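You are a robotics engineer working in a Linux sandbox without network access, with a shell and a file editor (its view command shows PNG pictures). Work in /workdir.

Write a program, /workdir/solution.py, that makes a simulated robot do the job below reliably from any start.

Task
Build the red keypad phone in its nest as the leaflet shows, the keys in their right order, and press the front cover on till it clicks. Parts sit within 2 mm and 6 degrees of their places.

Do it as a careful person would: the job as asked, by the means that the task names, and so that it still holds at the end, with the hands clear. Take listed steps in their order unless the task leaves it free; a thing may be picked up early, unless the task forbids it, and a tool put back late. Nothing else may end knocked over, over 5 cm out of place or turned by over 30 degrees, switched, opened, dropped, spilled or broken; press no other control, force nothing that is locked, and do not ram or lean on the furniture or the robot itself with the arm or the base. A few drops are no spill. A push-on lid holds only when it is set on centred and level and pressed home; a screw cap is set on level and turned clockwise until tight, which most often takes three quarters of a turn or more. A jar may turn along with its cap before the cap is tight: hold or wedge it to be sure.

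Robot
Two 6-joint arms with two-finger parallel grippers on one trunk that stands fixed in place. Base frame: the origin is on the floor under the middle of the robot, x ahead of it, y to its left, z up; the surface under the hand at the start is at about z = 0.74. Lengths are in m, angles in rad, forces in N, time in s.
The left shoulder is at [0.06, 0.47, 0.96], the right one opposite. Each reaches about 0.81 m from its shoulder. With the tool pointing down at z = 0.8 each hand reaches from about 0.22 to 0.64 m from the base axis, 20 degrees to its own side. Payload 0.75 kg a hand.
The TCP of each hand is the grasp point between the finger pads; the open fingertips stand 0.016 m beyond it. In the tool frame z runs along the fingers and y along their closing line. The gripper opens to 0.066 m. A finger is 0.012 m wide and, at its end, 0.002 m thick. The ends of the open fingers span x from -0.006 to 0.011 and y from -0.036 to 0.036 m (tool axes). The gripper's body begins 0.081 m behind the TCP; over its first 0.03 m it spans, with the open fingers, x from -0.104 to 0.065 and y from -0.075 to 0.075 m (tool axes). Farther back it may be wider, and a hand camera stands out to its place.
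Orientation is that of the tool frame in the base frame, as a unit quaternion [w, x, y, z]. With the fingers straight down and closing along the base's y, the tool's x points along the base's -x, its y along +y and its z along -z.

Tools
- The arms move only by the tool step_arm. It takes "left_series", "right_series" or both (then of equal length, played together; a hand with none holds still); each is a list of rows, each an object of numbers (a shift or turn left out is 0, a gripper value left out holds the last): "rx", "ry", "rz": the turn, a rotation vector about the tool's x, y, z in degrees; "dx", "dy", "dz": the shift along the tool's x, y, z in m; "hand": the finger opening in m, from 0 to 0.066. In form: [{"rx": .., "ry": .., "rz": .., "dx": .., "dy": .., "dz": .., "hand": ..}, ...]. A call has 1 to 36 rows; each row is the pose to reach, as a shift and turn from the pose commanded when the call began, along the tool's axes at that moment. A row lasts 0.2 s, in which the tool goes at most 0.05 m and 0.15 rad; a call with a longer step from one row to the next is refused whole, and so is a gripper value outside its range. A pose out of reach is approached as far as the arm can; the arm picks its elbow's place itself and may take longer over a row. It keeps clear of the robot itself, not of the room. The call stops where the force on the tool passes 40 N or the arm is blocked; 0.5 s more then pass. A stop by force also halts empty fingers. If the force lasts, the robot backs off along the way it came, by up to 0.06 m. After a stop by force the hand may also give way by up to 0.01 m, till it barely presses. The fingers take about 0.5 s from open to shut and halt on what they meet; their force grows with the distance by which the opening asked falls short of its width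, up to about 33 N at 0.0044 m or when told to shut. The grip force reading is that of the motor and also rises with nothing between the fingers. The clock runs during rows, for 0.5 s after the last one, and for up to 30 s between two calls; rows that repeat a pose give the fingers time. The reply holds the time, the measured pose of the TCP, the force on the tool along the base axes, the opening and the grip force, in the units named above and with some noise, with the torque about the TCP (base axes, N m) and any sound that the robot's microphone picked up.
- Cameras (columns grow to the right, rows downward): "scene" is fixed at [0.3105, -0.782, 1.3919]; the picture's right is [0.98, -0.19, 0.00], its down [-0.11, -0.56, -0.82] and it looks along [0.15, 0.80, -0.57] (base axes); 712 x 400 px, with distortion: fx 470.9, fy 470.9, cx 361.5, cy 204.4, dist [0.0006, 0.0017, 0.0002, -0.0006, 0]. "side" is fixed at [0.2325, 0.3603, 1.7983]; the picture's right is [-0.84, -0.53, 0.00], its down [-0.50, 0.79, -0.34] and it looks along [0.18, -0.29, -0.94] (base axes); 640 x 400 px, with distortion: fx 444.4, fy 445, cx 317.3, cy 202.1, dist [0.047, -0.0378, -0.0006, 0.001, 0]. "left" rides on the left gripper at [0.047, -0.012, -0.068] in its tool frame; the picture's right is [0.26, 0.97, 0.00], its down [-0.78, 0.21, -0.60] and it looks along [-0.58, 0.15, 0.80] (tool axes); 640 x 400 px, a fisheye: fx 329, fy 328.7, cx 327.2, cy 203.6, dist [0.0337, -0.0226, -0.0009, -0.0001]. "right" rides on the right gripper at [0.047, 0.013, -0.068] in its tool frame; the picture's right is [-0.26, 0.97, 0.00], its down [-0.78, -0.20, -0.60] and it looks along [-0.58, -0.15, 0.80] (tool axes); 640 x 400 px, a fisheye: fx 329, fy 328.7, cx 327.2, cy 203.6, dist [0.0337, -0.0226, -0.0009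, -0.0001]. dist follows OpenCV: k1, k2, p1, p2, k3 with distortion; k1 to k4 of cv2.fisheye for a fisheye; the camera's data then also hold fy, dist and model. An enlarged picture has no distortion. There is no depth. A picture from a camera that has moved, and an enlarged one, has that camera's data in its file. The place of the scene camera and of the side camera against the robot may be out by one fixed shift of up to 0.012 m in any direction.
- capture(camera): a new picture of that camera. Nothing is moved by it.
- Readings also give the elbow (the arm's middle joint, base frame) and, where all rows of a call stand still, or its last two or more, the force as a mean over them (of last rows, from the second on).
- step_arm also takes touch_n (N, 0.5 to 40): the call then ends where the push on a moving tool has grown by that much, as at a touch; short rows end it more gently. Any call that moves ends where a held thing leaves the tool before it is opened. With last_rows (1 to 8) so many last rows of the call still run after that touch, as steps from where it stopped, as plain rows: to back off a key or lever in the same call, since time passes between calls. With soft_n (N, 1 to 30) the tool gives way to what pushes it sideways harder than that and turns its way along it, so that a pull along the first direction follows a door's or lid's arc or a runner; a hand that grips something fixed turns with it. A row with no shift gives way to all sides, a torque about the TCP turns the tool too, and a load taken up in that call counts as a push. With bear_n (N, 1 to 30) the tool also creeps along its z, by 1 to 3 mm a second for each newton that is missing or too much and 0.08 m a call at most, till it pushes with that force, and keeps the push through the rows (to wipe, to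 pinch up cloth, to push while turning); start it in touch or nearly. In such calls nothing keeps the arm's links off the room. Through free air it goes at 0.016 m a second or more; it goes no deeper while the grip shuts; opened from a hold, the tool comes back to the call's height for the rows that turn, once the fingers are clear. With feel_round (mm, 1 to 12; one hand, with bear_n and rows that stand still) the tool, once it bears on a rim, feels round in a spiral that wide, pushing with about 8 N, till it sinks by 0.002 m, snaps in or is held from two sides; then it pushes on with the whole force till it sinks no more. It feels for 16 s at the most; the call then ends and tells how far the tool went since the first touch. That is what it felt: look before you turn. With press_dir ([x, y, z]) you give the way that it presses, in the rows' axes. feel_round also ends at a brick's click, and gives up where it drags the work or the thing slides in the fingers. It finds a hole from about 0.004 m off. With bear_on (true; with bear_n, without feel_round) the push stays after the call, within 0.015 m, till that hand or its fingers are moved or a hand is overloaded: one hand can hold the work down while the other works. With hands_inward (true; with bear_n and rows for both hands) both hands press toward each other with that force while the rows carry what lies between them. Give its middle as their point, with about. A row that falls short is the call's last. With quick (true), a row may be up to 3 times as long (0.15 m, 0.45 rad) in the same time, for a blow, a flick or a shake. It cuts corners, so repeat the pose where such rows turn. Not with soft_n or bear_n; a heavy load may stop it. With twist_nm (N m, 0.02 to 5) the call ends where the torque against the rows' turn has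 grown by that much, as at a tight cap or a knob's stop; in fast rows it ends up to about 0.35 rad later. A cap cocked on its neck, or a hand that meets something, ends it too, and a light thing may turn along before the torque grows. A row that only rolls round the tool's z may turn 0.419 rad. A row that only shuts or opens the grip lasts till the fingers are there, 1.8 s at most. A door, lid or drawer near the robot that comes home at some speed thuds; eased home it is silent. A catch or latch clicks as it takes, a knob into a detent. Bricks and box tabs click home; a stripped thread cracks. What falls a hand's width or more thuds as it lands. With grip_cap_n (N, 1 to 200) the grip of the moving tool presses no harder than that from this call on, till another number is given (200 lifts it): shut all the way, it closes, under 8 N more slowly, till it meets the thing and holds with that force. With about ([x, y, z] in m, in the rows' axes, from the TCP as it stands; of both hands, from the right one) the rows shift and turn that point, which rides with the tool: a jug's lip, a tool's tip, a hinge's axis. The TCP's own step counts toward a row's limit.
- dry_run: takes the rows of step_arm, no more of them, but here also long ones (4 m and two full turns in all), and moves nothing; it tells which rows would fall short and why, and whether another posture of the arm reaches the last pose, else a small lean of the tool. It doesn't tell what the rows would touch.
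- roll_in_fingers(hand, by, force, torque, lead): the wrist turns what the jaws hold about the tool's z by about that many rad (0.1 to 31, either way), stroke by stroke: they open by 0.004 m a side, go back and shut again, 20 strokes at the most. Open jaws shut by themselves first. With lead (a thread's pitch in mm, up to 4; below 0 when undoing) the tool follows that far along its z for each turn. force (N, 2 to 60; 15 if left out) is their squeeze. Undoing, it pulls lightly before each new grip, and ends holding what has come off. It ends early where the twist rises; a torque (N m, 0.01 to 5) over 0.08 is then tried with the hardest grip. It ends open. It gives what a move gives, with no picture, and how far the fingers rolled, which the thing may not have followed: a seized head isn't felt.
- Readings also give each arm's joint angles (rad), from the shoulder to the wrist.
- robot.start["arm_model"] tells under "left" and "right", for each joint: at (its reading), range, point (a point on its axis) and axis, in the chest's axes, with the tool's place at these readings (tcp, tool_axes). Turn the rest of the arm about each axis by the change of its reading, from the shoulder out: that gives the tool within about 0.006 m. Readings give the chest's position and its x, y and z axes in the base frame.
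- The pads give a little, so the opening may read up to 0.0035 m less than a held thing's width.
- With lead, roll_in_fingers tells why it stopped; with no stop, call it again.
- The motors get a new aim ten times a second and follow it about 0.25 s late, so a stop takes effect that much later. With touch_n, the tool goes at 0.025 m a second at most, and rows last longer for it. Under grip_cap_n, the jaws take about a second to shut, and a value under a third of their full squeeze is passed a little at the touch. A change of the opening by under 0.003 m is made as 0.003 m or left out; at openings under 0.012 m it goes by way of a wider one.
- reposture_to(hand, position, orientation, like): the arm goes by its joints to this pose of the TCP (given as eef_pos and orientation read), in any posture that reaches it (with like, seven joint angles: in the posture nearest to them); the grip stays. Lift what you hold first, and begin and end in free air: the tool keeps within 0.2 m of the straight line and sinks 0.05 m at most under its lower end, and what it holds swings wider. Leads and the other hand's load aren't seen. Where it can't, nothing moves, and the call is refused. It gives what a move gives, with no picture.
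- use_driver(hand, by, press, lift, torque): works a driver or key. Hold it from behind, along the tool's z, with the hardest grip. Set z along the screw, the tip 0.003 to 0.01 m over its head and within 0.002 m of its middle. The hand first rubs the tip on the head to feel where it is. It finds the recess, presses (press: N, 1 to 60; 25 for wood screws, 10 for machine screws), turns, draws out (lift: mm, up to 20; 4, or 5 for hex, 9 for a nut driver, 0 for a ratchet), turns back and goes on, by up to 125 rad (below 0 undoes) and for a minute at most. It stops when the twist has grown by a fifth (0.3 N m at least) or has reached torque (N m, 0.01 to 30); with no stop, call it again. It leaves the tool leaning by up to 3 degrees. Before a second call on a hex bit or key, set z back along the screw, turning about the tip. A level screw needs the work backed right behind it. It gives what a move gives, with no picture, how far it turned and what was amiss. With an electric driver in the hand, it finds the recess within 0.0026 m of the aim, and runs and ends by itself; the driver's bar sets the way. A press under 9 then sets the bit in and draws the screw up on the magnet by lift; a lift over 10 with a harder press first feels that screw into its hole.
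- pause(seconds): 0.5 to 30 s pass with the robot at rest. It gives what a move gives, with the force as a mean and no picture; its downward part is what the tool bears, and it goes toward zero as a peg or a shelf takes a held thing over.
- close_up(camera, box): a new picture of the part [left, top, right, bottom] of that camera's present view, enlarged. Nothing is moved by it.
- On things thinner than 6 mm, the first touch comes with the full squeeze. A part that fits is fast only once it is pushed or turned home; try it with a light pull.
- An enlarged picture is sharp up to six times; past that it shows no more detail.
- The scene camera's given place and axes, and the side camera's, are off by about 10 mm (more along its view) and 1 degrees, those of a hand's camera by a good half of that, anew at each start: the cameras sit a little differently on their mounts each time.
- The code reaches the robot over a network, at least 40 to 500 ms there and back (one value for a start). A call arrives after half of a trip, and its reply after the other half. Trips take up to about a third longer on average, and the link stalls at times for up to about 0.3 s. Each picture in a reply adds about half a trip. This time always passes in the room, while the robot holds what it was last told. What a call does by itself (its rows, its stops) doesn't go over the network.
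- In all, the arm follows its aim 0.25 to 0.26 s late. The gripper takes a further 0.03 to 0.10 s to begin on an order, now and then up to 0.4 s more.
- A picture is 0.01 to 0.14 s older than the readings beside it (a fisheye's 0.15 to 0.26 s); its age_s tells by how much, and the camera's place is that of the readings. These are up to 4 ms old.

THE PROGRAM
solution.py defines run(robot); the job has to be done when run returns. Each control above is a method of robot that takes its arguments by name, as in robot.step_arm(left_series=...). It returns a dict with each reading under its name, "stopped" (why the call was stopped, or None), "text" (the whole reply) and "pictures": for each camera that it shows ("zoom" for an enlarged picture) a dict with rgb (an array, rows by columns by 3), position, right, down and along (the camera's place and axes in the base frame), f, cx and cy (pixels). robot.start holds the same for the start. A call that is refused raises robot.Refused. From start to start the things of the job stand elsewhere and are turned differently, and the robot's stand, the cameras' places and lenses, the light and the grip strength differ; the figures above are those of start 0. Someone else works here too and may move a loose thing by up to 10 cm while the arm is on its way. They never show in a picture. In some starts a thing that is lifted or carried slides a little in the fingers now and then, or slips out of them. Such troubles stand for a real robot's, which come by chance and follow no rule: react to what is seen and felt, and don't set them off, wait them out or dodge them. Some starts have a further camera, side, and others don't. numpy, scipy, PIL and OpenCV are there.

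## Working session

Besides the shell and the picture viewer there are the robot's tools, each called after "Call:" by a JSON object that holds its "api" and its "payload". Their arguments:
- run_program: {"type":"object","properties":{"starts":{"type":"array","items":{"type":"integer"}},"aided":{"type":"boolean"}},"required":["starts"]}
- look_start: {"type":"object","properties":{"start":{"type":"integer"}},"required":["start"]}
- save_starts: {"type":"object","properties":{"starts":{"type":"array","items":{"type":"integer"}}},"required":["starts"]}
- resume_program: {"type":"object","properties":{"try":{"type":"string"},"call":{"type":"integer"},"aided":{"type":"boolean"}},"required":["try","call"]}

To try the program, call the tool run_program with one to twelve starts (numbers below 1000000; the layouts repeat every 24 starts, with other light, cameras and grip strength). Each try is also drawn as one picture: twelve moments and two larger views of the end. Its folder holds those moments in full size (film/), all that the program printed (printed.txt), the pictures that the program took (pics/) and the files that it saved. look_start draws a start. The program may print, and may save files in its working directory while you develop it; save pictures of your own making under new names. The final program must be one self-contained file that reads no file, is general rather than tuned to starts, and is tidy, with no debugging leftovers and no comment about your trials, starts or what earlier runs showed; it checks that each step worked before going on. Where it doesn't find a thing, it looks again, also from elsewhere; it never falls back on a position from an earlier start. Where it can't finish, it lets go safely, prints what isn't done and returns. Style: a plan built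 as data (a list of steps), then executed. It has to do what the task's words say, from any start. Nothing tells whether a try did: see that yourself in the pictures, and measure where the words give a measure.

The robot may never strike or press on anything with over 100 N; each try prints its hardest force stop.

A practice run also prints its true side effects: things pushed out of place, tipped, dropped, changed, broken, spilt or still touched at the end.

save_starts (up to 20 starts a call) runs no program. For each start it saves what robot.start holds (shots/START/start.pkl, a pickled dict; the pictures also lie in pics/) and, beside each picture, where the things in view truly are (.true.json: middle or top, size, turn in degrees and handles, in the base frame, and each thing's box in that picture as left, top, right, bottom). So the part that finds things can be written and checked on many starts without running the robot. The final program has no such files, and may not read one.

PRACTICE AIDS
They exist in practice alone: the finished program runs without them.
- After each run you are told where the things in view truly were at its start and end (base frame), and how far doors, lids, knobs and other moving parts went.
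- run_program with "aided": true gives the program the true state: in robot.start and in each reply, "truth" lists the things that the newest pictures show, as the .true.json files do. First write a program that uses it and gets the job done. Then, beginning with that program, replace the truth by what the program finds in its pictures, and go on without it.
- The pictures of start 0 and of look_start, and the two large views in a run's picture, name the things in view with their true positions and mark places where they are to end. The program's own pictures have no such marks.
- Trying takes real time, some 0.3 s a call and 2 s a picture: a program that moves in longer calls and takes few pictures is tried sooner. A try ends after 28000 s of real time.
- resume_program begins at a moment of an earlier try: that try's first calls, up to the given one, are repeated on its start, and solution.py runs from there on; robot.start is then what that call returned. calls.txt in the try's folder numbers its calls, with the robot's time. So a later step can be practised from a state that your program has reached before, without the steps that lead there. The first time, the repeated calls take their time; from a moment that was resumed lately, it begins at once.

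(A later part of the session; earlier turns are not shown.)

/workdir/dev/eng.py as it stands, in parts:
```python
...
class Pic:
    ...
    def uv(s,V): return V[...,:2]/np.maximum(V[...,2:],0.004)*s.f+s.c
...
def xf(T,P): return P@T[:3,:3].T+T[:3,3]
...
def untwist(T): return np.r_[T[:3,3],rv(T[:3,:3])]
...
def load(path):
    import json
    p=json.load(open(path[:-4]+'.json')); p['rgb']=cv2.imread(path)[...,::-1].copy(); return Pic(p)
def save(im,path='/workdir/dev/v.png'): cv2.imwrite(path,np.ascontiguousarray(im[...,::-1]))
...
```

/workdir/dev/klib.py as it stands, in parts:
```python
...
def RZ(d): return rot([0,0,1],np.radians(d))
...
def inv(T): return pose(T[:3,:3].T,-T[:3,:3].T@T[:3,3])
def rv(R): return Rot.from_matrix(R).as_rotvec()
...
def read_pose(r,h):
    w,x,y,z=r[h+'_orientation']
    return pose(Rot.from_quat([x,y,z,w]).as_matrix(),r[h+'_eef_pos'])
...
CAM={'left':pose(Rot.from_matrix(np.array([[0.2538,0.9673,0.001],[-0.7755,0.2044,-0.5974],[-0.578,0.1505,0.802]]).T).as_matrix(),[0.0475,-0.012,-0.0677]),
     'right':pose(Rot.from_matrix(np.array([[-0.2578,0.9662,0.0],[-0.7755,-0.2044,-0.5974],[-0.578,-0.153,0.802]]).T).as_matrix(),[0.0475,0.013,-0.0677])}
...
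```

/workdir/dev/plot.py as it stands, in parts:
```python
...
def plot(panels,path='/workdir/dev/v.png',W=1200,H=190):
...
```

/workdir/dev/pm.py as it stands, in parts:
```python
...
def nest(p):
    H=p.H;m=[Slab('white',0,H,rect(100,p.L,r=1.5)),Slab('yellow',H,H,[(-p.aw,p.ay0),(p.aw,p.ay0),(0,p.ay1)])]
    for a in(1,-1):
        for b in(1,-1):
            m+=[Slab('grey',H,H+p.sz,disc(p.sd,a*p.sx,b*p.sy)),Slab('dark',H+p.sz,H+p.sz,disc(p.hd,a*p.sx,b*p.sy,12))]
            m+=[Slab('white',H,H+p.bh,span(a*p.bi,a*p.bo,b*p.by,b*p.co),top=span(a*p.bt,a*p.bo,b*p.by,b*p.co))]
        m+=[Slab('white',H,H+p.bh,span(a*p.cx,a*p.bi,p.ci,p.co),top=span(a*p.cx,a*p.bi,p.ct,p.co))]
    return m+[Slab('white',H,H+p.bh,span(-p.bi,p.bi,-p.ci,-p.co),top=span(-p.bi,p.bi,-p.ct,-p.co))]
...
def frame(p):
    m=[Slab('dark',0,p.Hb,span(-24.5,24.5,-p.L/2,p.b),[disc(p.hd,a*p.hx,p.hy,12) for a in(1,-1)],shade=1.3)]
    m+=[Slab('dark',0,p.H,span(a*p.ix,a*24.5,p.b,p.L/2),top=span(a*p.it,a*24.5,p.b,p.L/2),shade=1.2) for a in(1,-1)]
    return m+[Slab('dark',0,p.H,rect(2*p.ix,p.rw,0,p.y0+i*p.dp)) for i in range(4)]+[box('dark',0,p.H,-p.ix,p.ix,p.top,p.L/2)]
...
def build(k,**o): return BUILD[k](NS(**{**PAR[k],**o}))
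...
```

View /workdir/dev/v.png

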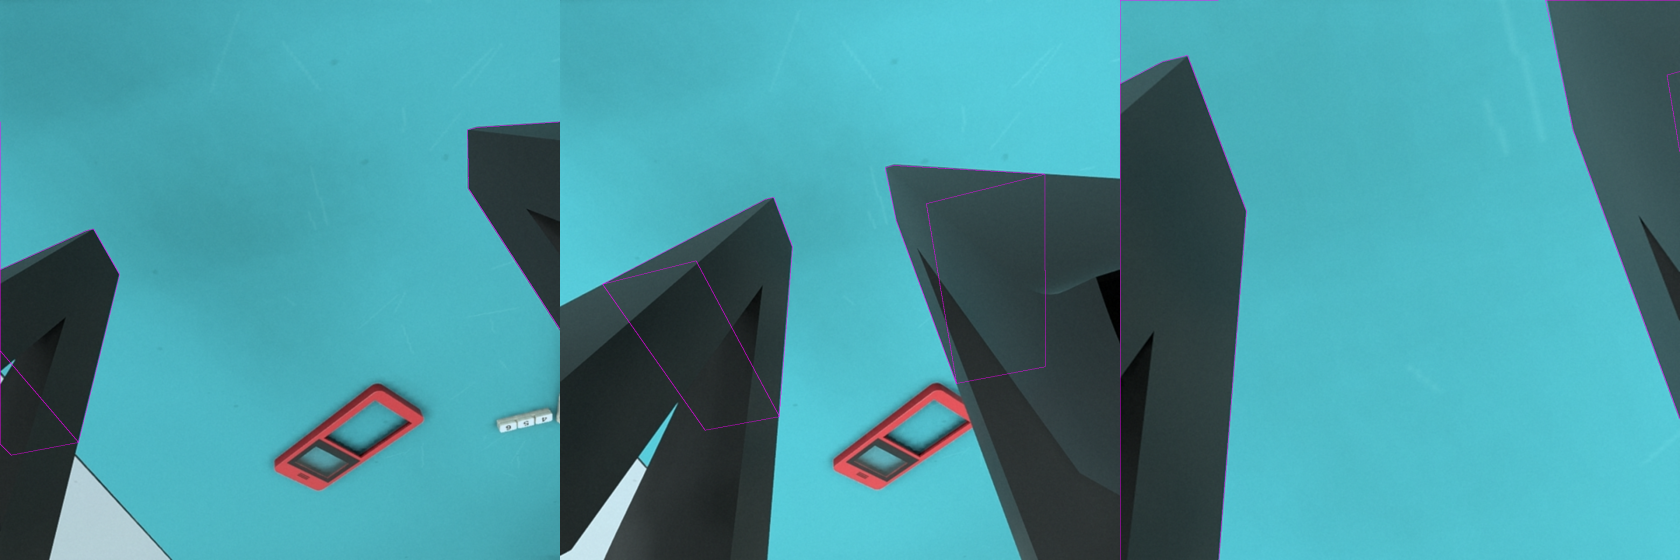

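```bash
cd /workdir
cat > dev/t.py <<'E'
import sys; sys.path.insert(0,'/workdir/dev')
from eng import *
np.set_printoptions(linewidth=200,suppress=True,precision=3)
O=pickle.load(open('dev/cal1.pkl','rb'))
for run in O:
    for h in('left','right'):
        U=np.array([untwist(inv(read_pose(x['r'],h))@x['read']@inv(CAM[h])) for x in O[run] if x['h']==h])*[1e3,1e3,1e3,57.3,57.3,57.3]
        print(run,h,np.median(U,0),U.std(0))
log=pickle.load(open('runs/010_start2/log.pkl','rb'))
print([l[2]['pictures'] for l in log if l[0]=='close_up'][0]); print([l[2]['time'] for l in log if 'time' in l[2]][:20])
st=pickle.load(open('runs/010_start2/start.pkl','rb')); print(st['text'][:1500] if 'text' in st else st.keys())
E
python3 dev/t.py
```

```text
010_start12 left [ 0.626 -0.4   -0.42  -0.033  0.059 -0.152] [0.297 0.423 0.168 0.065 0.077 0.044]
010_start12 right [ 0.248  0.338  0.475 -0.034  0.099 -0.032] [0.567 0.316 0.197 0.08  0.05  0.049]
010_start2 left [ 0.656 -0.233 -0.316 -0.108  0.151 -0.186] [0.329 0.526 0.189 0.095 0.055 0.066]
010_start2 right [-0.083  0.337  0.414 -0.135  0.043 -0.084] [0.545 0.392 0.2   0.077 0.091 0.05 ]
010_start7 left [ 0.571 -0.927 -0.522 -0.107  0.12  -0.147] [0.429 0.307 0.295 0.067 0.055 0.05 ]
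010_start7 right [ 0.993  0.161  0.173 -0.078 -0.001 -0.044] [0.606 0.481 0.196 0.065 0.066 0.05 ]
{'zoom': {'position': array([0.292, 0.047, 0.962]), 'right': array([-0.339,  0.939,  0.055]), 'down': array([0.467, 0.117, 0.877]), 'along': array([ 0.817,  0.323, -0.478]), 'f': 690.0, 'cx': 699.3, 'cy': 556.4, 'age_s': 0.177}}
[2.0, 3.4, 5.8, 9.8, 13.3, 15.8, 19.4, 20.5, 21.9, 23.0, 24.4, 26.4, 27.9, 32.1, 35.6, 38.5, 39.7, 41.1, 42.2, 43.6]
time: 0.0
left_eef_pos: [0.3644, 0.2966, 1.0492]
left_orientation: [-0.005, 0.001, 1.0, 0.002]
left_force: [0.4, -0.5, -1.2]
left_torque: [0.03, 0.02, 0.04]
left_opening: 0.066
left_grasp_force: 0.1
left_joint angles: [0.517, -0.023, 0.0, 1.635, 0.002, 1.541, 0.513]
left_elbow: [0.1061, 0.444, 1.2612]
right_eef_pos: [0.3469, -0.0696, 1.0144]
right_orientation: [-0.004, -0.001, 1.0, -0.006]
right_force: [0.6, -0.4, -0.2]
right_torque: [0.01, 0.03, 0.0]
right_opening: 0.066
right_grasp_force: 0.1
right_joint angles: [0.949, 0.501, 0.0, 1.004, 0.0, 1.651, 0.946]
right_elbow: [0.1739, -0.3101, 1.194]
chest position: [-0.0, 0.0, 0.96]
chest axes: [[1.0, -0.0002, 0.0], [0.0002, 1.0, 0.0], [0.0, 0.0, 1.0]]
```

```bash
cd /workdir
cat > dev/t.py <<'E'
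import sys,json; sys.path.insert(0,'/workdir/dev')
from eng import *
import os
ims=[]
for n,c in((0,'side'),(1,'scene'),(12,'side'),(7,'scene')):
    f='shots/%d/pics/000_%s.png'%(n,c)
    if not os.path.exists(f): continue
    p=load(f); im=cv2.resize(p.rgb,None,fx=1.3,fy=1.3)
    L=[t for t in pickle.load(open('shots/%d/start.pkl'%n,'rb'))['truth'] if t['name']=='leaflet']; print(L)
    for x,z,col in((0.15,0.833,(255,0,0)),(0.2,0.833,(255,255,0)),(0.25,0.74,(0,255,0)),(0.2,0.74,(0,0,255)),(0.72,0.74,(255,0,255))):
        u=p.uv(xf(inv(p.T),np.array([[x,y,z] for y in np.linspace(-.6,.6,20)])))*1.3
        cv2.polylines(im,[u.astype(np.int32)],False,col,1)
    ims.append(cv2.copyMakeBorder(im,0,530-im.shape[0],0,940-im.shape[1],0))
save(np.vstack([np.hstack(ims[:2]),np.hstack((ims[2:]*2)[:2])]))
E
python3 dev/t.py
```

```text
Traceback (most recent call last):
  File "/workdir/dev/t.py", line 9, in <module>
    L=[t for t in pickle.load(open('shots/%d/start.pkl'%n,'rb'))['truth'] if t['name']=='leaflet']; print(L)
                  ~~~~~~~~~~~~~~~~~~~~~~~~~~~~~~~~~~~~~~~~~~~~~~^^^^^^^^^
KeyError: 'truth'
```

View /workdir/dev/v.png

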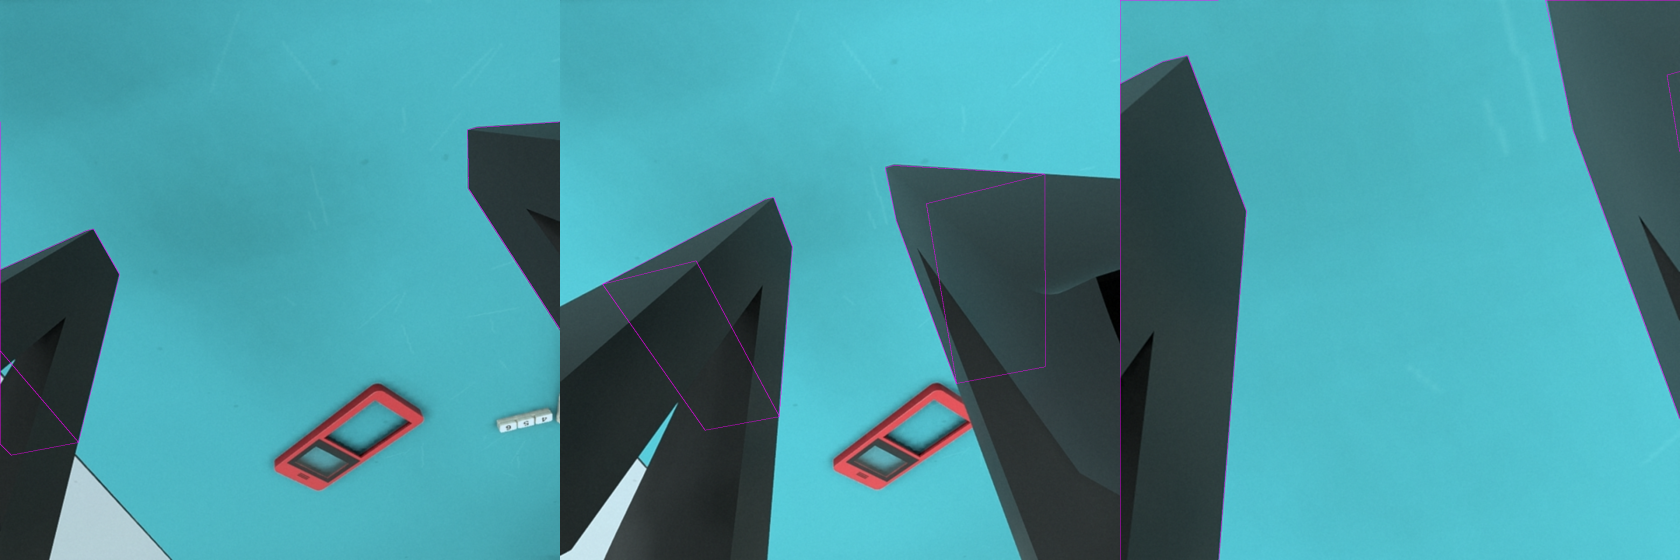

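```bash
cd /workdir; python3 - <<'E'
s=open('dev/t.py').read()
s=s.replace("L=[t for t in pickle.load(open('shots/%d/start.pkl'%n,'rb'))['truth'] if t['name']=='leaflet']; print(L)","pass")
open('dev/t.py','w').write(s)
E
python3 dev/t.py && python3 - <<'E'
import glob,json
for f in sorted(glob.glob('/workdir/shots/*/pics/*.true.json'))[:160]:
    for t in json.load(open(f))['things']:
        if t['name']=='leaflet': print(f.split('/')[3],t['centre'],t['size'],t['yaw'],t['tilt'])
E
```

```text
24 [0.792, 0.123, 0.873] [0.42, 0.193, 0.265] -85.0 0
24 [0.792, 0.123, 0.873] [0.42, 0.193, 0.265] -85.0 0
24 [0.792, 0.123, 0.873] [0.42, 0.193, 0.265] -85.0 0
24 [0.792, 0.123, 0.873] [0.42, 0.193, 0.265] -85.0 0
28 [0.789, 0.13, 0.873] [0.42, 0.193, 0.265] -85.0 0
28 [0.789, 0.13, 0.873] [0.42, 0.193, 0.265] -85.0 0
28 [0.789, 0.13, 0.873] [0.42, 0.193, 0.265] -85.0 0
28 [0.789, 0.13, 0.873] [0.42, 0.193, 0.265] -85.0 0
35 [0.769, 0.057, 0.873] [0.42, 0.193, 0.265] -91.0 0
35 [0.769, 0.057, 0.873] [0.42, 0.193, 0.265] -91.0 0
35 [0.769, 0.057, 0.873] [0.42, 0.193, 0.265] -91.0 0
35 [0.769, 0.057, 0.873] [0.42, 0.193, 0.265] -91.0 0
```

View /workdir/dev/v.png

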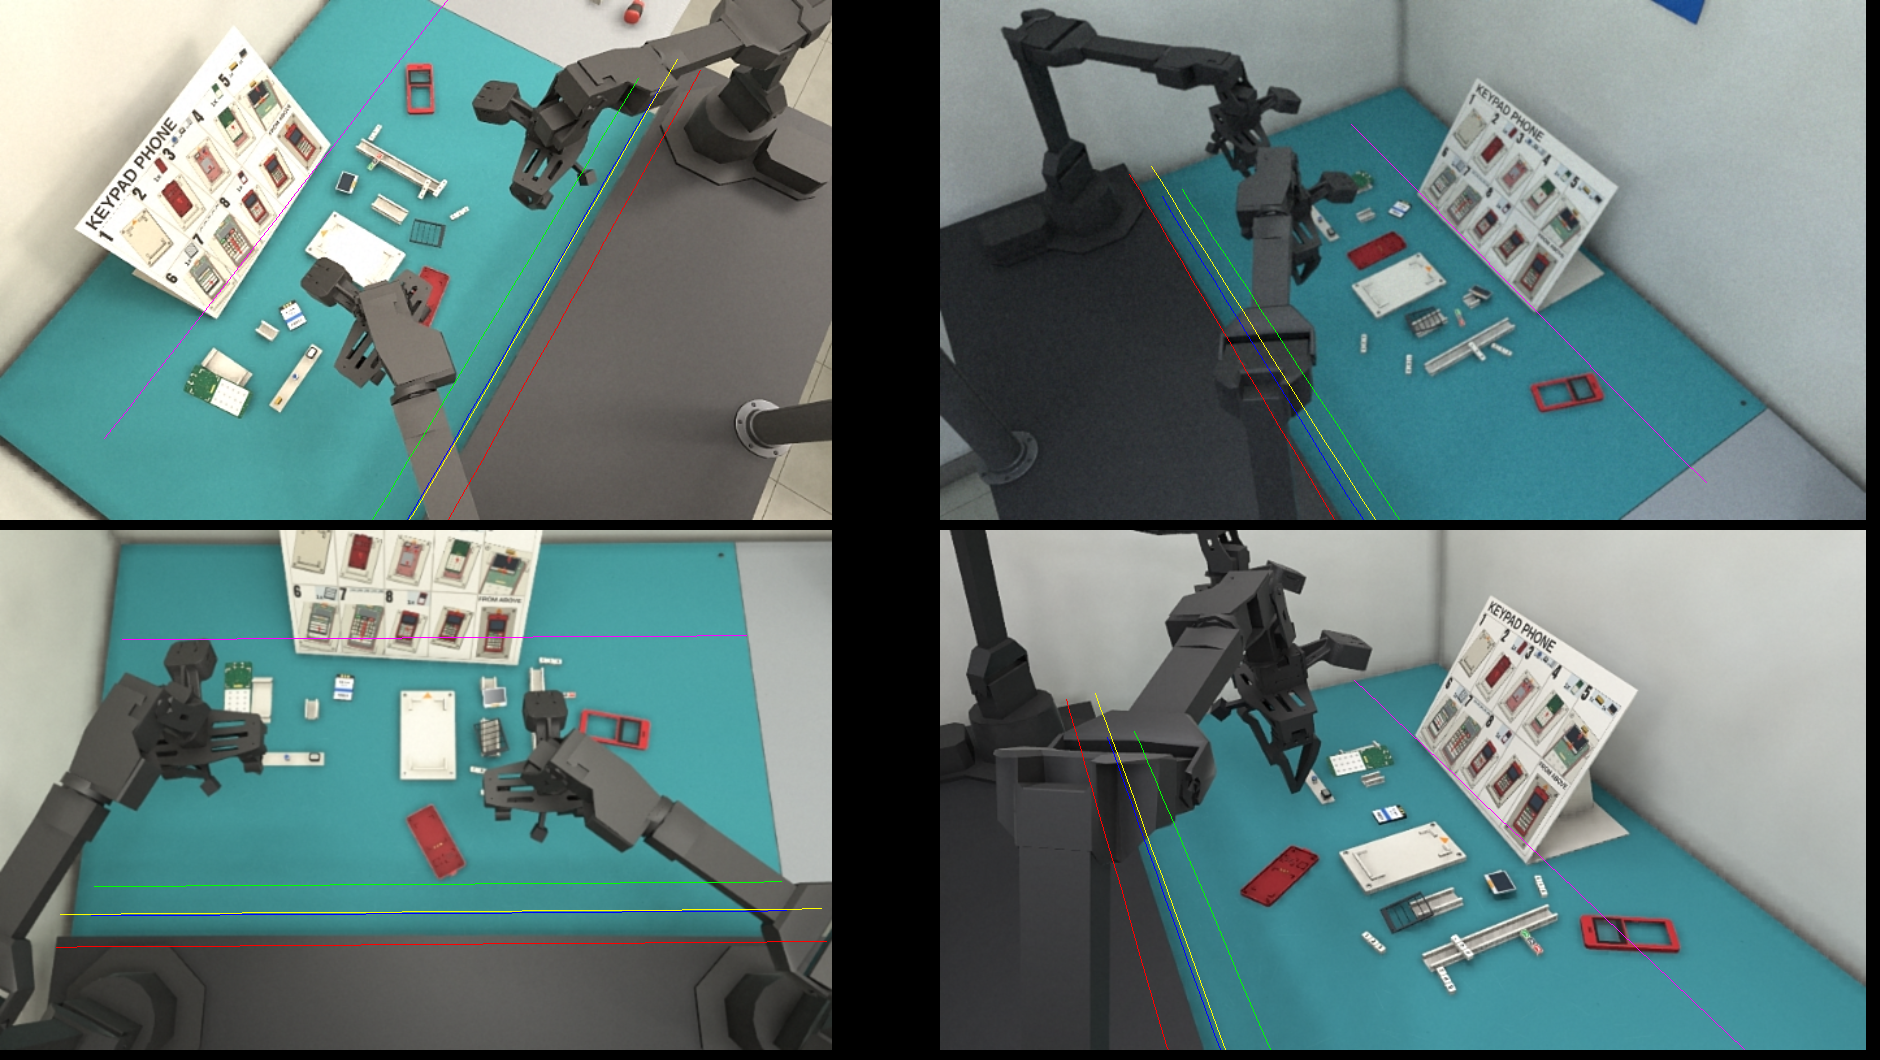

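```bash
cd /workdir
mkdir -p src; cat > src/1_geometry.py <<'E'
"""Build the red keypad phone in its nest.

The hand cameras are calibrated against the fingers and the nest, the parts are found by
fitting their shapes to pictures, and each is carried to its seat and checked there.
Poses are 4 x 4 matrices in the base frame; lengths are in m unless they are marked mm.
"""
import itertools
from dataclasses import dataclass, field

import cv2
import numpy as np

cv2.setNumThreads(1)

MM = 0.001
DEG = np.pi / 180
UP = np.array([0.0, 0.0, 1.0])


class Trouble(Exception):
    """Something did not go as it should."""


# ---------------------------------------------------------------- poses

def turn(vector):
    """The rotation matrix of a rotation vector."""
    return cv2.Rodrigues(np.array(vector, float))[0]


def turn_vector(matrix):
    return cv2.Rodrigues(np.ascontiguousarray(matrix))[0].ravel()


def about_x(angle):
    c, s = np.cos(angle), np.sin(angle)
    return np.array([[1.0, 0, 0], [0, c, -s], [0, s, c]])


def about_y(angle):
    c, s = np.cos(angle), np.sin(angle)
    return np.array([[c, 0, s], [0, 1.0, 0], [-s, 0, c]])


def about_z(angle):
    c, s = np.cos(angle), np.sin(angle)
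    return np.array([[c, -s, 0], [s, c, 0], [0, 0, 1.0]])


def pose(rotation=None, position=(0, 0, 0)):
    result = np.eye(4)
    result[:3, 3] = position
    if rotation is not None:
        result[:3, :3] = rotation
    return result


def inverse(frame):
    return pose(frame[:3, :3].T, -frame[:3, :3].T @ frame[:3, 3])


def carry(frame, points):
    """Points given in a frame, in the frame that it stands in."""
    return np.asarray(points) @ frame[:3, :3].T + frame[:3, 3]


def shifted(frame, shift):
    return pose(frame[:3, :3], frame[:3, 3] + shift)


def twist(numbers):
    """The pose of six numbers: a shift and a rotation vector."""
    return pose(turn(numbers[3:]), numbers[:3])


def difference(first, second):
    """The six numbers that lead from one pose to another, in the axes of the first."""
    step = inverse(first) @ second
    return np.concatenate([step[:3, 3], turn_vector(step[:3, :3])])


def tilt_of(frame):
    return np.arccos(np.clip(frame[2, 2], -1, 1))


def unit(vector):
    return np.asarray(vector, float) / np.linalg.norm(vector)


def from_quaternion(quaternion):
    w, axis = quaternion[0], np.array(quaternion[1:], float)
    size = np.linalg.norm(axis)
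    return turn(axis / max(size, 1e-12) * 2 * np.arctan2(size, w))


def to_quaternion(matrix):
    vector = turn_vector(matrix)
    angle = np.linalg.norm(vector)
    return [float(np.cos(angle / 2))] + (vector / max(angle, 1e-12) * np.sin(angle / 2)).tolist()


# ---------------------------------------------------------------- kinematics

SHOULDER = {"left": np.array([0.06, 0.47, 0.96]), "right": np.array([0.06, -0.47, 0.96])}
UPPER_ARM = np.array([0.06, 0.0, 0.3])
FOREARM = 0.3
HAND = 0.2
JOINT_MIN = np.array([-3.0, -1.8, 0.45, -2.6, 0.3, -2.9])
JOINT_MAX = np.array([3.0, 1.2, 3.0, 2.6, 1.8, 2.9])
FINGERS_DOWN = np.diag([-1.0, 1.0, -1.0])
TIP = np.array([0.0, 0.0, 0.016])


def chain(side, joints):
    """The tool's pose, with the axes of the six joints and a point on each."""
    waist = about_z(joints[0])
    upper = waist @ about_y(joints[1])
    fore = upper @ about_y(joints[2])
    rolled = fore @ about_z(joints[3])
    hand = rolled @ about_y(joints[4]) @ about_z(joints[5])
    shoulder = SHOULDER[side]
    elbow = shoulder + upper @ UPPER_ARM
    wrist = elbow + fore[:, 2] * FOREARM
    axes = np.array([UP, upper[:, 1], fore[:, 1], fore[:, 2], rolled[:, 1], hand[:, 2]])
    points = np.array([shoulder, shoulder, elbow, wrist, wrist, wrist])
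    return pose(hand, wrist + hand[:, 2] * HAND), axes, points


def tool_at(side, joints):
    return chain(side, joints)[0]


def joints_at(side, tool):
    """The joints for a tool pose; the arm is stretched where the pose is too far."""
    wrist = tool[:3, 3] - HAND * tool[:3, 2] - SHOULDER[side]
    upper, crank = np.linalg.norm(UPPER_ARM), np.arctan2(UPPER_ARM[0], UPPER_ARM[2])
    bend = np.arccos(np.clip((wrist @ wrist - upper ** 2 - FOREARM ** 2) / (2 * upper * FOREARM), -1, 1))
    waist = np.arctan2(wrist[1], wrist[0])
    slope = np.arctan2(np.hypot(wrist[0], wrist[1]), wrist[2])
    lift = slope - np.arctan2(FOREARM * np.sin(bend), upper + FOREARM * np.cos(bend)) - crank
    rest = (about_z(waist) @ about_y(lift + bend + crank)).T @ tool[:3, :3]
    return np.array([waist, lift, bend + crank, np.arctan2(rest[1, 2], rest[0, 2]),
                     np.arccos(np.clip(rest[2, 2], -1, 1)), np.arctan2(rest[2, 1], -rest[2, 0])])


def in_range(joints):
    return bool((joints > JOINT_MIN).all() and (joints < JOINT_MAX).all())


def jacobian(side, joints, point):
    """How a point on the tool moves, and the tool turns, with each joint."""
    _, axes, points = chain(side, joints)
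    return np.hstack([np.cross(axes, point - points), axes]).T


def tool_pose(position, yaw=0.0, lean=0.0):
    """Fingers down, turned about the vertical and leaning about their closing line."""
    return pose(about_z(yaw) @ FINGERS_DOWN @ about_y(lean), position)

E
cat > src/4_arm.py <<'E'

# ---------------------------------------------------------------- the arms

CAMERA_MOUNT = {
    "left": pose(turn([0.6183, 0.4096, 1.2549]), [0.047, -0.012, -0.068]),
    "right": pose(turn([0.3, 0.4096, 1.2549]), [0.047, 0.013, -0.068]),
}
WIDE_OPEN = 0.066

# A joint sticks while its command is within a band about the point where it just bears its
# load, and creeps toward that point meanwhile.
STICK_FORWARD = np.array([0.17, 0.75, 0.55, 0.2, 0.2, 0.2]) * DEG
STICK_BACK = np.array([0.17, 1.1, 0.6, 0.2, 0.2, 0.2]) * DEG
CREEP_GAIN = np.array([3.0, 12.0, 4.0, 1.0, 1.0, 1.0])
SAG_PER_METRE = np.array([0.0, 2.2, 1.3, 0.0, 0.0, 0.0]) * DEG


class Arm:
    """One arm: its calibration, its commands and its last reading."""

    def __init__(self, robot, side):
        self.robot, self.side = robot, side
        self.offsets = np.zeros(6)
        self.mount = CAMERA_MOUNT[side]
        self.bias = np.zeros(6)
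        self.take(robot.start)
        self.lose_aim()

    def take(self, reply):
        self.reply = reply
        read = pose(from_quaternion(reply[self.side + "_orientation"]), reply[self.side + "_eef_pos"])
        self.read_joints = joints_at(self.side, read)
        self.opening = reply[self.side + "_opening"]

    def lose_aim(self):
        """Guess the command from the reading, till the next absolute move sets it."""
        self.aim = self.read_joints - self.sag(self.read_joints)
        self.aim_known = False

    @property
    def joints(self):
        return self.read_joints + self.offsets

    @property
    def tool(self):
        return tool_at(self.side, self.joints)

    def sag(self, joints):
        tool, _, points = chain(self.side, joints)
        middle = (points[3] + tool[:3, 3]) / 2
        return SAG_PER_METRE * np.linalg.norm((middle - points)[:, :2], axis=1)

    def aim_for(self, joints):
        """The command at which the arm rests with these true joint angles."""
        return joints - self.offsets - self.sag(joints)

    def play(self, aims, opening=None, **options):
        """Run commands, one a row. False if the robot stopped short."""
        for first in range(0, len(aims), 16):
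            batch = aims[first:first + 16]
            start = tool_at(self.side, self.aim)
            rows = []
            for aim in batch:
                step = difference(start, tool_at(self.side, aim)) / [1, 1, 1, DEG, DEG, DEG]
                rows.append(dict(zip(("dx", "dy", "dz", "rx", "ry", "rz"), step.tolist())))
                if opening is not None:
                    rows[-1]["hand"] = float(np.clip(opening, 0, WIDE_OPEN))
            self.take(self.robot.step_arm(**{self.side + "_series": rows}, **options))
            self.aim = batch[-1]
            if self.reply["stopped"] or any("out of reach" in key for key in self.reply):
                self.lose_aim()
                return False
        return True

    def rows_to(self, aims, pace=1.0):
        """The way through these commands, cut into rows that the robot accepts."""
        rows, last = [], self.aim
        for aim in aims:
            count = 1
            while True:
                part = [last + (aim - last) * (i + 1) / count for i in range(count)]
                tools = [tool_at(self.side, joints) for joints in [last] + part]
                steps = np.array([difference(a, b) for a, b in zip(tools, tools[1:])])
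                size = max(np.linalg.norm(steps[:, :3], axis=1).max() / 0.045,
                           np.linalg.norm(steps[:, 3:], axis=1).max() / 0.14,
                           np.abs(aim - last).max() / count / 0.2) / pace
                if size <= 1:
                    break
                count = max(count + 1, int(count * size))
            rows, last = rows + part, aim
        return rows

    def fix_aim(self, joints):
        """Go to a posture by an absolute move, after which the command is known exactly."""
        aim = self.aim_for(joints)
        tool = tool_at(self.side, aim)
        self.take(self.robot.reposture_to(hand=self.side, position=tool[:3, 3].tolist(),
                                          orientation=to_quaternion(tool[:3, :3])))
        self.aim, self.aim_known = aim, True

    def refresh(self):
        self.take(self.robot.pause(seconds=0.5))

E
python3 - <<'E'
import sys; sys.path.insert(0,'/workdir/dev')
from klib import *
for h in CAM: print(h,rv(CAM[h][:3,:3]).round(4), rv(CAM[h][:3,:3]@RZ(0)))
E
cat > dev/build.sh <<'E'
#!/bin/bash
cat /workdir/src/*.py "$@" > /workdir/solution.py
E
chmod +x dev/build.sh
```

```text
left [-0.5433 -0.4207  1.2659] [-0.54332365 -0.42073742  1.26590669]
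right [-0.4486 -0.5837  1.7594] [-0.44861048 -0.58366277  1.75941831]
```

```bash
cd /workdir; python3 - <<'E'
s=open('src/4_arm.py').read()
a=s.index('CAMERA_MOUNT = {'); b=s.index('WIDE_OPEN')
s=s[:a]+'''CAMERA_MOUNT = {
    side: pose(turn(turn_vector(np.array([[0.256 * sign, 0.967, 0.0],
                                          [-0.776, 0.204 * sign, -0.597],
                                          [-0.578, 0.152 * sign, 0.802]]).T)),
               [0.047, -0.0125 * sign, -0.068])
    for side, sign in (("left", 1), ("right", -1))}
'''+s[b:]
open('src/4_arm.py','w').write(s)
E
cat > dev/x1.py <<'E'
import pickle
def run(robot):
    arms={s:Arm(robot,s) for s in('left','right')}; a=arms['left']; r=arms['right']
    r.play(r.rows_to([r.aim_for(joints_at('right',tool_pose([0.35,-0.3,0.95])))]))
    q=joints_at('left',tool_pose([0.42,0.15,0.88],np.pi,0.4)); a.play(a.rows_to([a.aim_for(q)])); a.fix_aim(q)
    rng=np.random.default_rng(int(abs(robot.start['left_eef_pos'][0])*1e4)); log=[]
    for n in range(20):
        v=n%5
        while True:
            T=tool_pose([rng.uniform(0.48,0.58),rng.uniform(0.02,0.12),0.81],np.pi,rng.uniform(10,35)*DEG); qd=joints_at('left',T)
            if in_range(qd) and qd[2]<1.2: break
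        a.play(a.rows_to([a.aim_for(joints_at('left',shifted(T,UP*0.045)))]))
        q=joints_at('left',shifted(T,UP*0.004)); s=np.sign(q-a.joints)
        a.play(a.rows_to([a.aim_for(q)+np.where(s>0,STICK_FORWARD,-STICK_BACK)*0.8*(np.abs(q-a.joints)>0.3*DEG)],0.4))
        tip=carry(T,TIP); J=jacobian('left',qd,tip); I=np.zeros(6); E=[]
        for i in range(14):
            e=np.r_[tip-carry(a.tool,TIP),turn_vector(T[:3,:3]@a.tool[:3,:3].T)]; E.append(np.r_[e,a.reply['time']])
            dq=np.linalg.solve(J,e*[1,1,1,.3,.3,.3])
            if v==0: u=np.clip(CREEP_GAIN*dq+I,-0.8*STICK_BACK,0.8*STICK_FORWARD); I+=0.2*np.clip(CREEP_GAIN*dq,-0.4*STICK_BACK,0.4*STICK_FORWARD)
            if v==1: u=np.clip(0.5*CREEP_GAIN*dq+I,-0.8*STICK_BACK,0.8*STICK_FORWARD); I+=0.2*np.clip(0.5*CREEP_GAIN*dq,-0.4*STICK_BACK,0.4*STICK_FORWARD)
            if v==2: u=np.clip(CREEP_GAIN*dq,-0.9*STICK_BACK,0.9*STICK_FORWARD)+I; I+=np.clip(dq,-0.1*DEG,0.1*DEG)
            if v==3:
                k=np.array([2,2,6,.3,.3,.3]); u=np.linalg.solve(J,np.clip(k*e,-np.array([.002,.002,.007,1,1,1]),[.002,.002,.007,1,1,1]))+I; I+=np.linalg.solve(J,np.clip(e*[.5,.5,.7,0,0,0],-.001,.001))
            if v==4:
                W=np.diag([1,1,1,.03,.03,.03]); M=np.array([1,.5,1,.7,.7,1]); A=W@J*M
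                dq=M*np.linalg.solve(A.T@A+1e-5*np.eye(6),A.T@W@(e*[1,1,1,.5,.5,.5]))
                u=np.clip([2,8,2.5,1,1,1]*dq,-0.8*STICK_BACK,0.8*STICK_FORWARD)+I; I+=np.clip(dq*0.7,-0.1*DEG,0.1*DEG)
            a.play([a.aim_for(qd)+u])
        log.append((v,qd,np.array(E),I))
    pickle.dump(log,open('log.pkl','wb'))
E
dev/build.sh dev/x1.py
```

```text
(no output)
```

Call:
{"api": "run_program", "payload": {"starts": [3,4,6], "aided": true}}

```text
start 3: the program ran to its end; ended at 400 s after 324 calls; force stops 0; side effects: none; picture: runs/013_start3/film.png
truly, at the start (base frame, m): red back shell middle [0.388, 0.155, 0.746], turned 104.0 degrees; white battery middle [0.651, 0.26, 0.743], turned -79.0 degrees; ringer speaker middle [0.49, 0.232, 0.753], turned -90.0 degrees; vibration motor middle [0.49, 0.282, 0.753], turned -90.0 degrees; keypad board middle [0.661, 0.346, 0.75], turned -113.0 degrees; small display middle [0.616, -0.112, 0.749], turned -99.0 degrees; earpiece middle [0.49, 0.333, 0.753], turned -90.0 degrees; key frame middle [0.487, -0.098, 0.75], turned -70.0 degrees; call key row middle [0.581, -0.234, 0.743], turned -82.0 degrees; key row one to three middle [0.379, -0.082, 0.743], turned -121.0 degrees; key row four to six middle [0.614, -0.212, 0.743], turned -85.0 degrees; key row seven to nine middle [0.573, -0.159, 0.752], turned -85.0 degrees; star key row middle [0.44, -0.168, 0.743], turned -84.0 degrees; red front cover middle [0.713, -0.339, 0.744], turned -139.0 degrees
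truly, at the end (base frame, m): red back shell middle [0.388, 0.155, 0.746], turned 104.0 degrees; white battery middle [0.651, 0.26, 0.743], turned -79.0 degrees; ringer speaker middle [0.49, 0.232, 0.753], turned -90.0 degrees; vibration motor middle [0.49, 0.282, 0.753], turned -90.0 degrees; keypad board middle [0.661, 0.346, 0.75], turned -113.0 degrees; small display middle [0.616, -0.112, 0.749], turned -99.0 degrees; earpiece middle [0.49, 0.333, 0.753], turned -90.0 degrees; key frame middle [0.487, -0.098, 0.75], turned -70.0 degrees; call key row middle [0.581, -0.234, 0.743], turned -82.0 degrees; key row one to three middle [0.379, -0.082, 0.743], turned -121.0 degrees; key row four to six middle [0.614, -0.212, 0.743], turned -85.0 degrees; key row seven to nine middle [0.573, -0.159, 0.752], turned -85.0 degrees; star key row middle [0.44, -0.168, 0.743], turned -84.0 degrees; red front cover middle [0.713, -0.339, 0.744], turned -139.0 degrees; leaflet middle [0.775, -0.009, 0.873], turned -88.0 degrees

start 4: the program ran to its end; ended at 341 s after 324 calls; force stops 0; side effects: none; picture: runs/013_start4/film.png
truly, at the start (base frame, m): red back shell middle [0.597, 0.196, 0.746], turned 12.0 degrees; white battery middle [0.577, 0.325, 0.748], turned -101.0 degrees; ringer speaker middle [0.49, 0.282, 0.753], turned -90.0 degrees; keypad board middle [0.664, 0.41, 0.749], turned -72.0 degrees; small display middle [0.609, -0.034, 0.748], turned -90.0 degrees; key frame middle [0.472, -0.02, 0.747], turned -83.0 degrees; call key row middle [0.576, -0.186, 0.743], turned -63.0 degrees; key row one to three middle [0.403, -0.035, 0.743], turned -104.0 degrees; key row four to six middle [0.682, -0.133, 0.743], turned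 -102.0 degrees; key row seven to nine middle [0.604, -0.11, 0.752], turned -100.0 degrees; star key row middle [0.441, -0.15, 0.743], turned -117.0 degrees; red front cover middle [0.461, -0.256, 0.744], turned 50.0 degrees; jaw screw middle [0.42, -0.745, 0.755], turned -90.0 degrees; stubby screwdriver middle [0.33, -0.757, 0.756], turned -86.0 degrees; jaw screw middle [0.42, -0.781, 0.755], turned -90.0 degrees; blue holder jaw middle [0.525, -0.768, 0.748], turned 180.0 degrees
truly, at the end (base frame, m): red back shell middle [0.597, 0.196, 0.746], turned 12.0 degrees; white battery middle [0.577, 0.325, 0.748], turned -101.0 degrees; ringer speaker middle [0.49, 0.282, 0.753], turned -90.0 degrees; keypad board middle [0.664, 0.41, 0.749], turned -72.0 degrees; small display middle [0.609, -0.034, 0.748], turned -90.0 degrees; key frame middle [0.472, -0.02, 0.747], turned -83.0 degrees; call key row middle [0.576, -0.186, 0.743], turned -63.0 degrees; key row one to three middle [0.403, -0.035, 0.743], turned -104.0 degrees; key row four to six middle [0.682, -0.133, 0.743], turned -102.0 degrees; key row seven to nine middle [0.604, -0.11, 0.752], turned -100.0 degrees; star key row middle [0.441, -0.15, 0.743], turned -117.0 degrees; red front cover middle [0.461, -0.256, 0.744], turned 50.0 degrees; leaflet middle [0.789, 0.13, 0.873], turned -85.0 degrees

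start 6: the program ran to its end; ended at 372 s after 324 calls; force stops 0; side effects: none; picture: runs/013_start6/film.png
truly, at the start (base frame, m): red back shell middle [0.409, 0.143, 0.746], turned -20.0 degrees; white battery middle [0.55, 0.185, 0.743], turned -120.0 degrees; ringer speaker middle [0.49, 0.232, 0.753], turned -90.0 degrees; vibration motor middle [0.49, 0.282, 0.753], turned -90.0 degrees; keypad board middle [0.594, 0.387, 0.747], turned -120.0 degrees; small display middle [0.638, -0.1, 0.753], turned -91.0 degrees; earpiece middle [0.49, 0.333, 0.753], turned -90.0 degrees; key frame middle [0.567, -0.069, 0.751], turned -91.0 degrees; call key row middle [0.614, -0.162, 0.753], turned -90.0 degrees; key row one to three middle [0.464, -0.067, 0.743], turned -120.0 degrees; key row four to six middle [0.709, -0.18, 0.743], turned -125.0 degrees; key row seven to nine middle [0.464, -0.132, 0.743], turned -125.0 degrees; star key row middle [0.409, -0.118, 0.743], turned -91.0 degrees; red front cover middle [0.629, -0.352, 0.744], turned 1.0 degrees
truly, at the end (base frame, m): red back shell middle [0.409, 0.143, 0.746], turned -20.0 degrees; white battery middle [0.55, 0.185, 0.743], turned -120.0 degrees; ringer speaker middle [0.49, 0.232, 0.753], turned -90.0 degrees; vibration motor middle [0.49, 0.282, 0.753], turned -90.0 degrees; keypad board middle [0.594, 0.387, 0.747], turned -120.0 degrees; small display middle [0.638, -0.1, 0.753], turned -91.0 degrees; earpiece middle [0.49, 0.333, 0.753], turned -90.0 degrees; key frame middle [0.567, -0.069, 0.751], turned -91.0 degrees; call key row middle [0.614, -0.162, 0.753], turned -90.0 degrees; key row one to three middle [0.464, -0.067, 0.743], turned -120.0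 degrees; key row four to six middle [0.709, -0.18, 0.743], turned -125.0 degrees; key row seven to nine middle [0.464, -0.132, 0.743], turned -125.0 degrees; star key row middle [0.409, -0.118, 0.743], turned -91.0 degrees; red front cover middle [0.629, -0.352, 0.744], turned 1.0 degrees; leaflet middle [0.797, 0.073, 0.873], turned -86.0 degrees
```

```bash
cd /workdir; cat > dev/an5.py <<'E'
import pickle,glob,sys,numpy as np
sys.path.insert(0,'dev'); from plot import plot
np.set_printoptions(linewidth=200,suppress=True,precision=2)
L=[l for f in sorted(glob.glob('runs/%s_*/log.pkl'%sys.argv[1])) for l in pickle.load(open(f,'rb'))]
P=[]
for v in sorted({l[0] for l in L}):
    E=np.array([l[2] for l in L if l[0]==v]); xy=np.linalg.norm(E[...,:2],axis=2)*1e3; z=E[...,2]*1e3; o=np.degrees(np.linalg.norm(E[...,3:6],axis=2))
    print(v,'xy',np.sqrt((xy**2).mean(0))); print('   z',np.sqrt((z**2).mean(0)),'ori',np.sqrt((o[:,6:]**2).mean()),'ok',((xy<0.35)&(np.abs(z)<0.4))[:,6:].mean().round(2),'I',np.degrees(np.mean([l[3] for l in L if l[0]==v],0)))
    E=E[:6].reshape(-1,7); P.append(('v%d'%v,[np.clip(E[:,k]*1e3,-4,4) for k in range(3)]))
plot(P,H=170,W=1400)
E
python3 dev/an5.py 013
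```

```text
0 xy [1.67 1.34 1.07 0.68 0.86 0.86 1.01 0.72 0.76 0.62 0.93 0.71 1.1  0.68]
   z [7.54 3.3  2.67 1.84 1.9  1.47 1.6  1.21 1.76 1.12 1.03 1.15 1.51 0.97] ori 0.2267947296968598 ok 0.06 I [ 0.04  0.05  0.14  0.07 -0.08 -0.05]
1 xy [1.43 1.21 0.94 1.   0.67 0.78 0.73 0.81 0.94 0.77 0.76 0.75 1.05 0.7 ]
   z [7.32 3.04 2.79 1.87 1.97 2.18 2.77 2.83 2.85 2.72 2.7  2.56 3.22 2.84] ori 0.30380602133822626 ok 0.1 I [ 0.01  0.01  0.07  0.05 -0.04 -0.02]
2 xy [1.7  1.14 1.46 1.4  1.24 0.95 0.91 1.24 1.08 1.3  1.29 1.32 1.49 1.  ]
   z [6.65 3.46 3.43 2.95 2.61 1.62 1.71 3.16 2.61 2.75 2.14 2.41 2.1  1.6 ] ori 0.38244268922234337 ok 0.08 I [-0.01 -0.3   0.38  0.23 -0.36 -0.21]
3 xy [1.65 2.21 2.77 2.05 2.97 2.51 2.61 1.75 2.99 3.16 2.73 1.8  2.97 3.62]
   z [ 7.65  5.01  9.51  6.    8.29  9.26  8.59  6.62  8.54  9.74  9.14  3.52 10.24 10.91] ori 0.7187351834689939 ok 0.0 I [ 0.04  0.25 -0.51 -0.02  0.23  0.1 ]
4 xy [2.22 1.44 1.17 1.15 1.08 1.01 1.05 0.64 0.66 0.51 0.71 0.57 0.9  1.2 ]
   z [8.3  2.84 1.73 1.83 1.1  1.77 2.12 2.02 0.92 0.61 0.48 1.04 1.98 1.73] ori 0.2425461034992697 ok 0.18 I [-0.   -0.05  0.11  0.09 -0.08  0.02]
```

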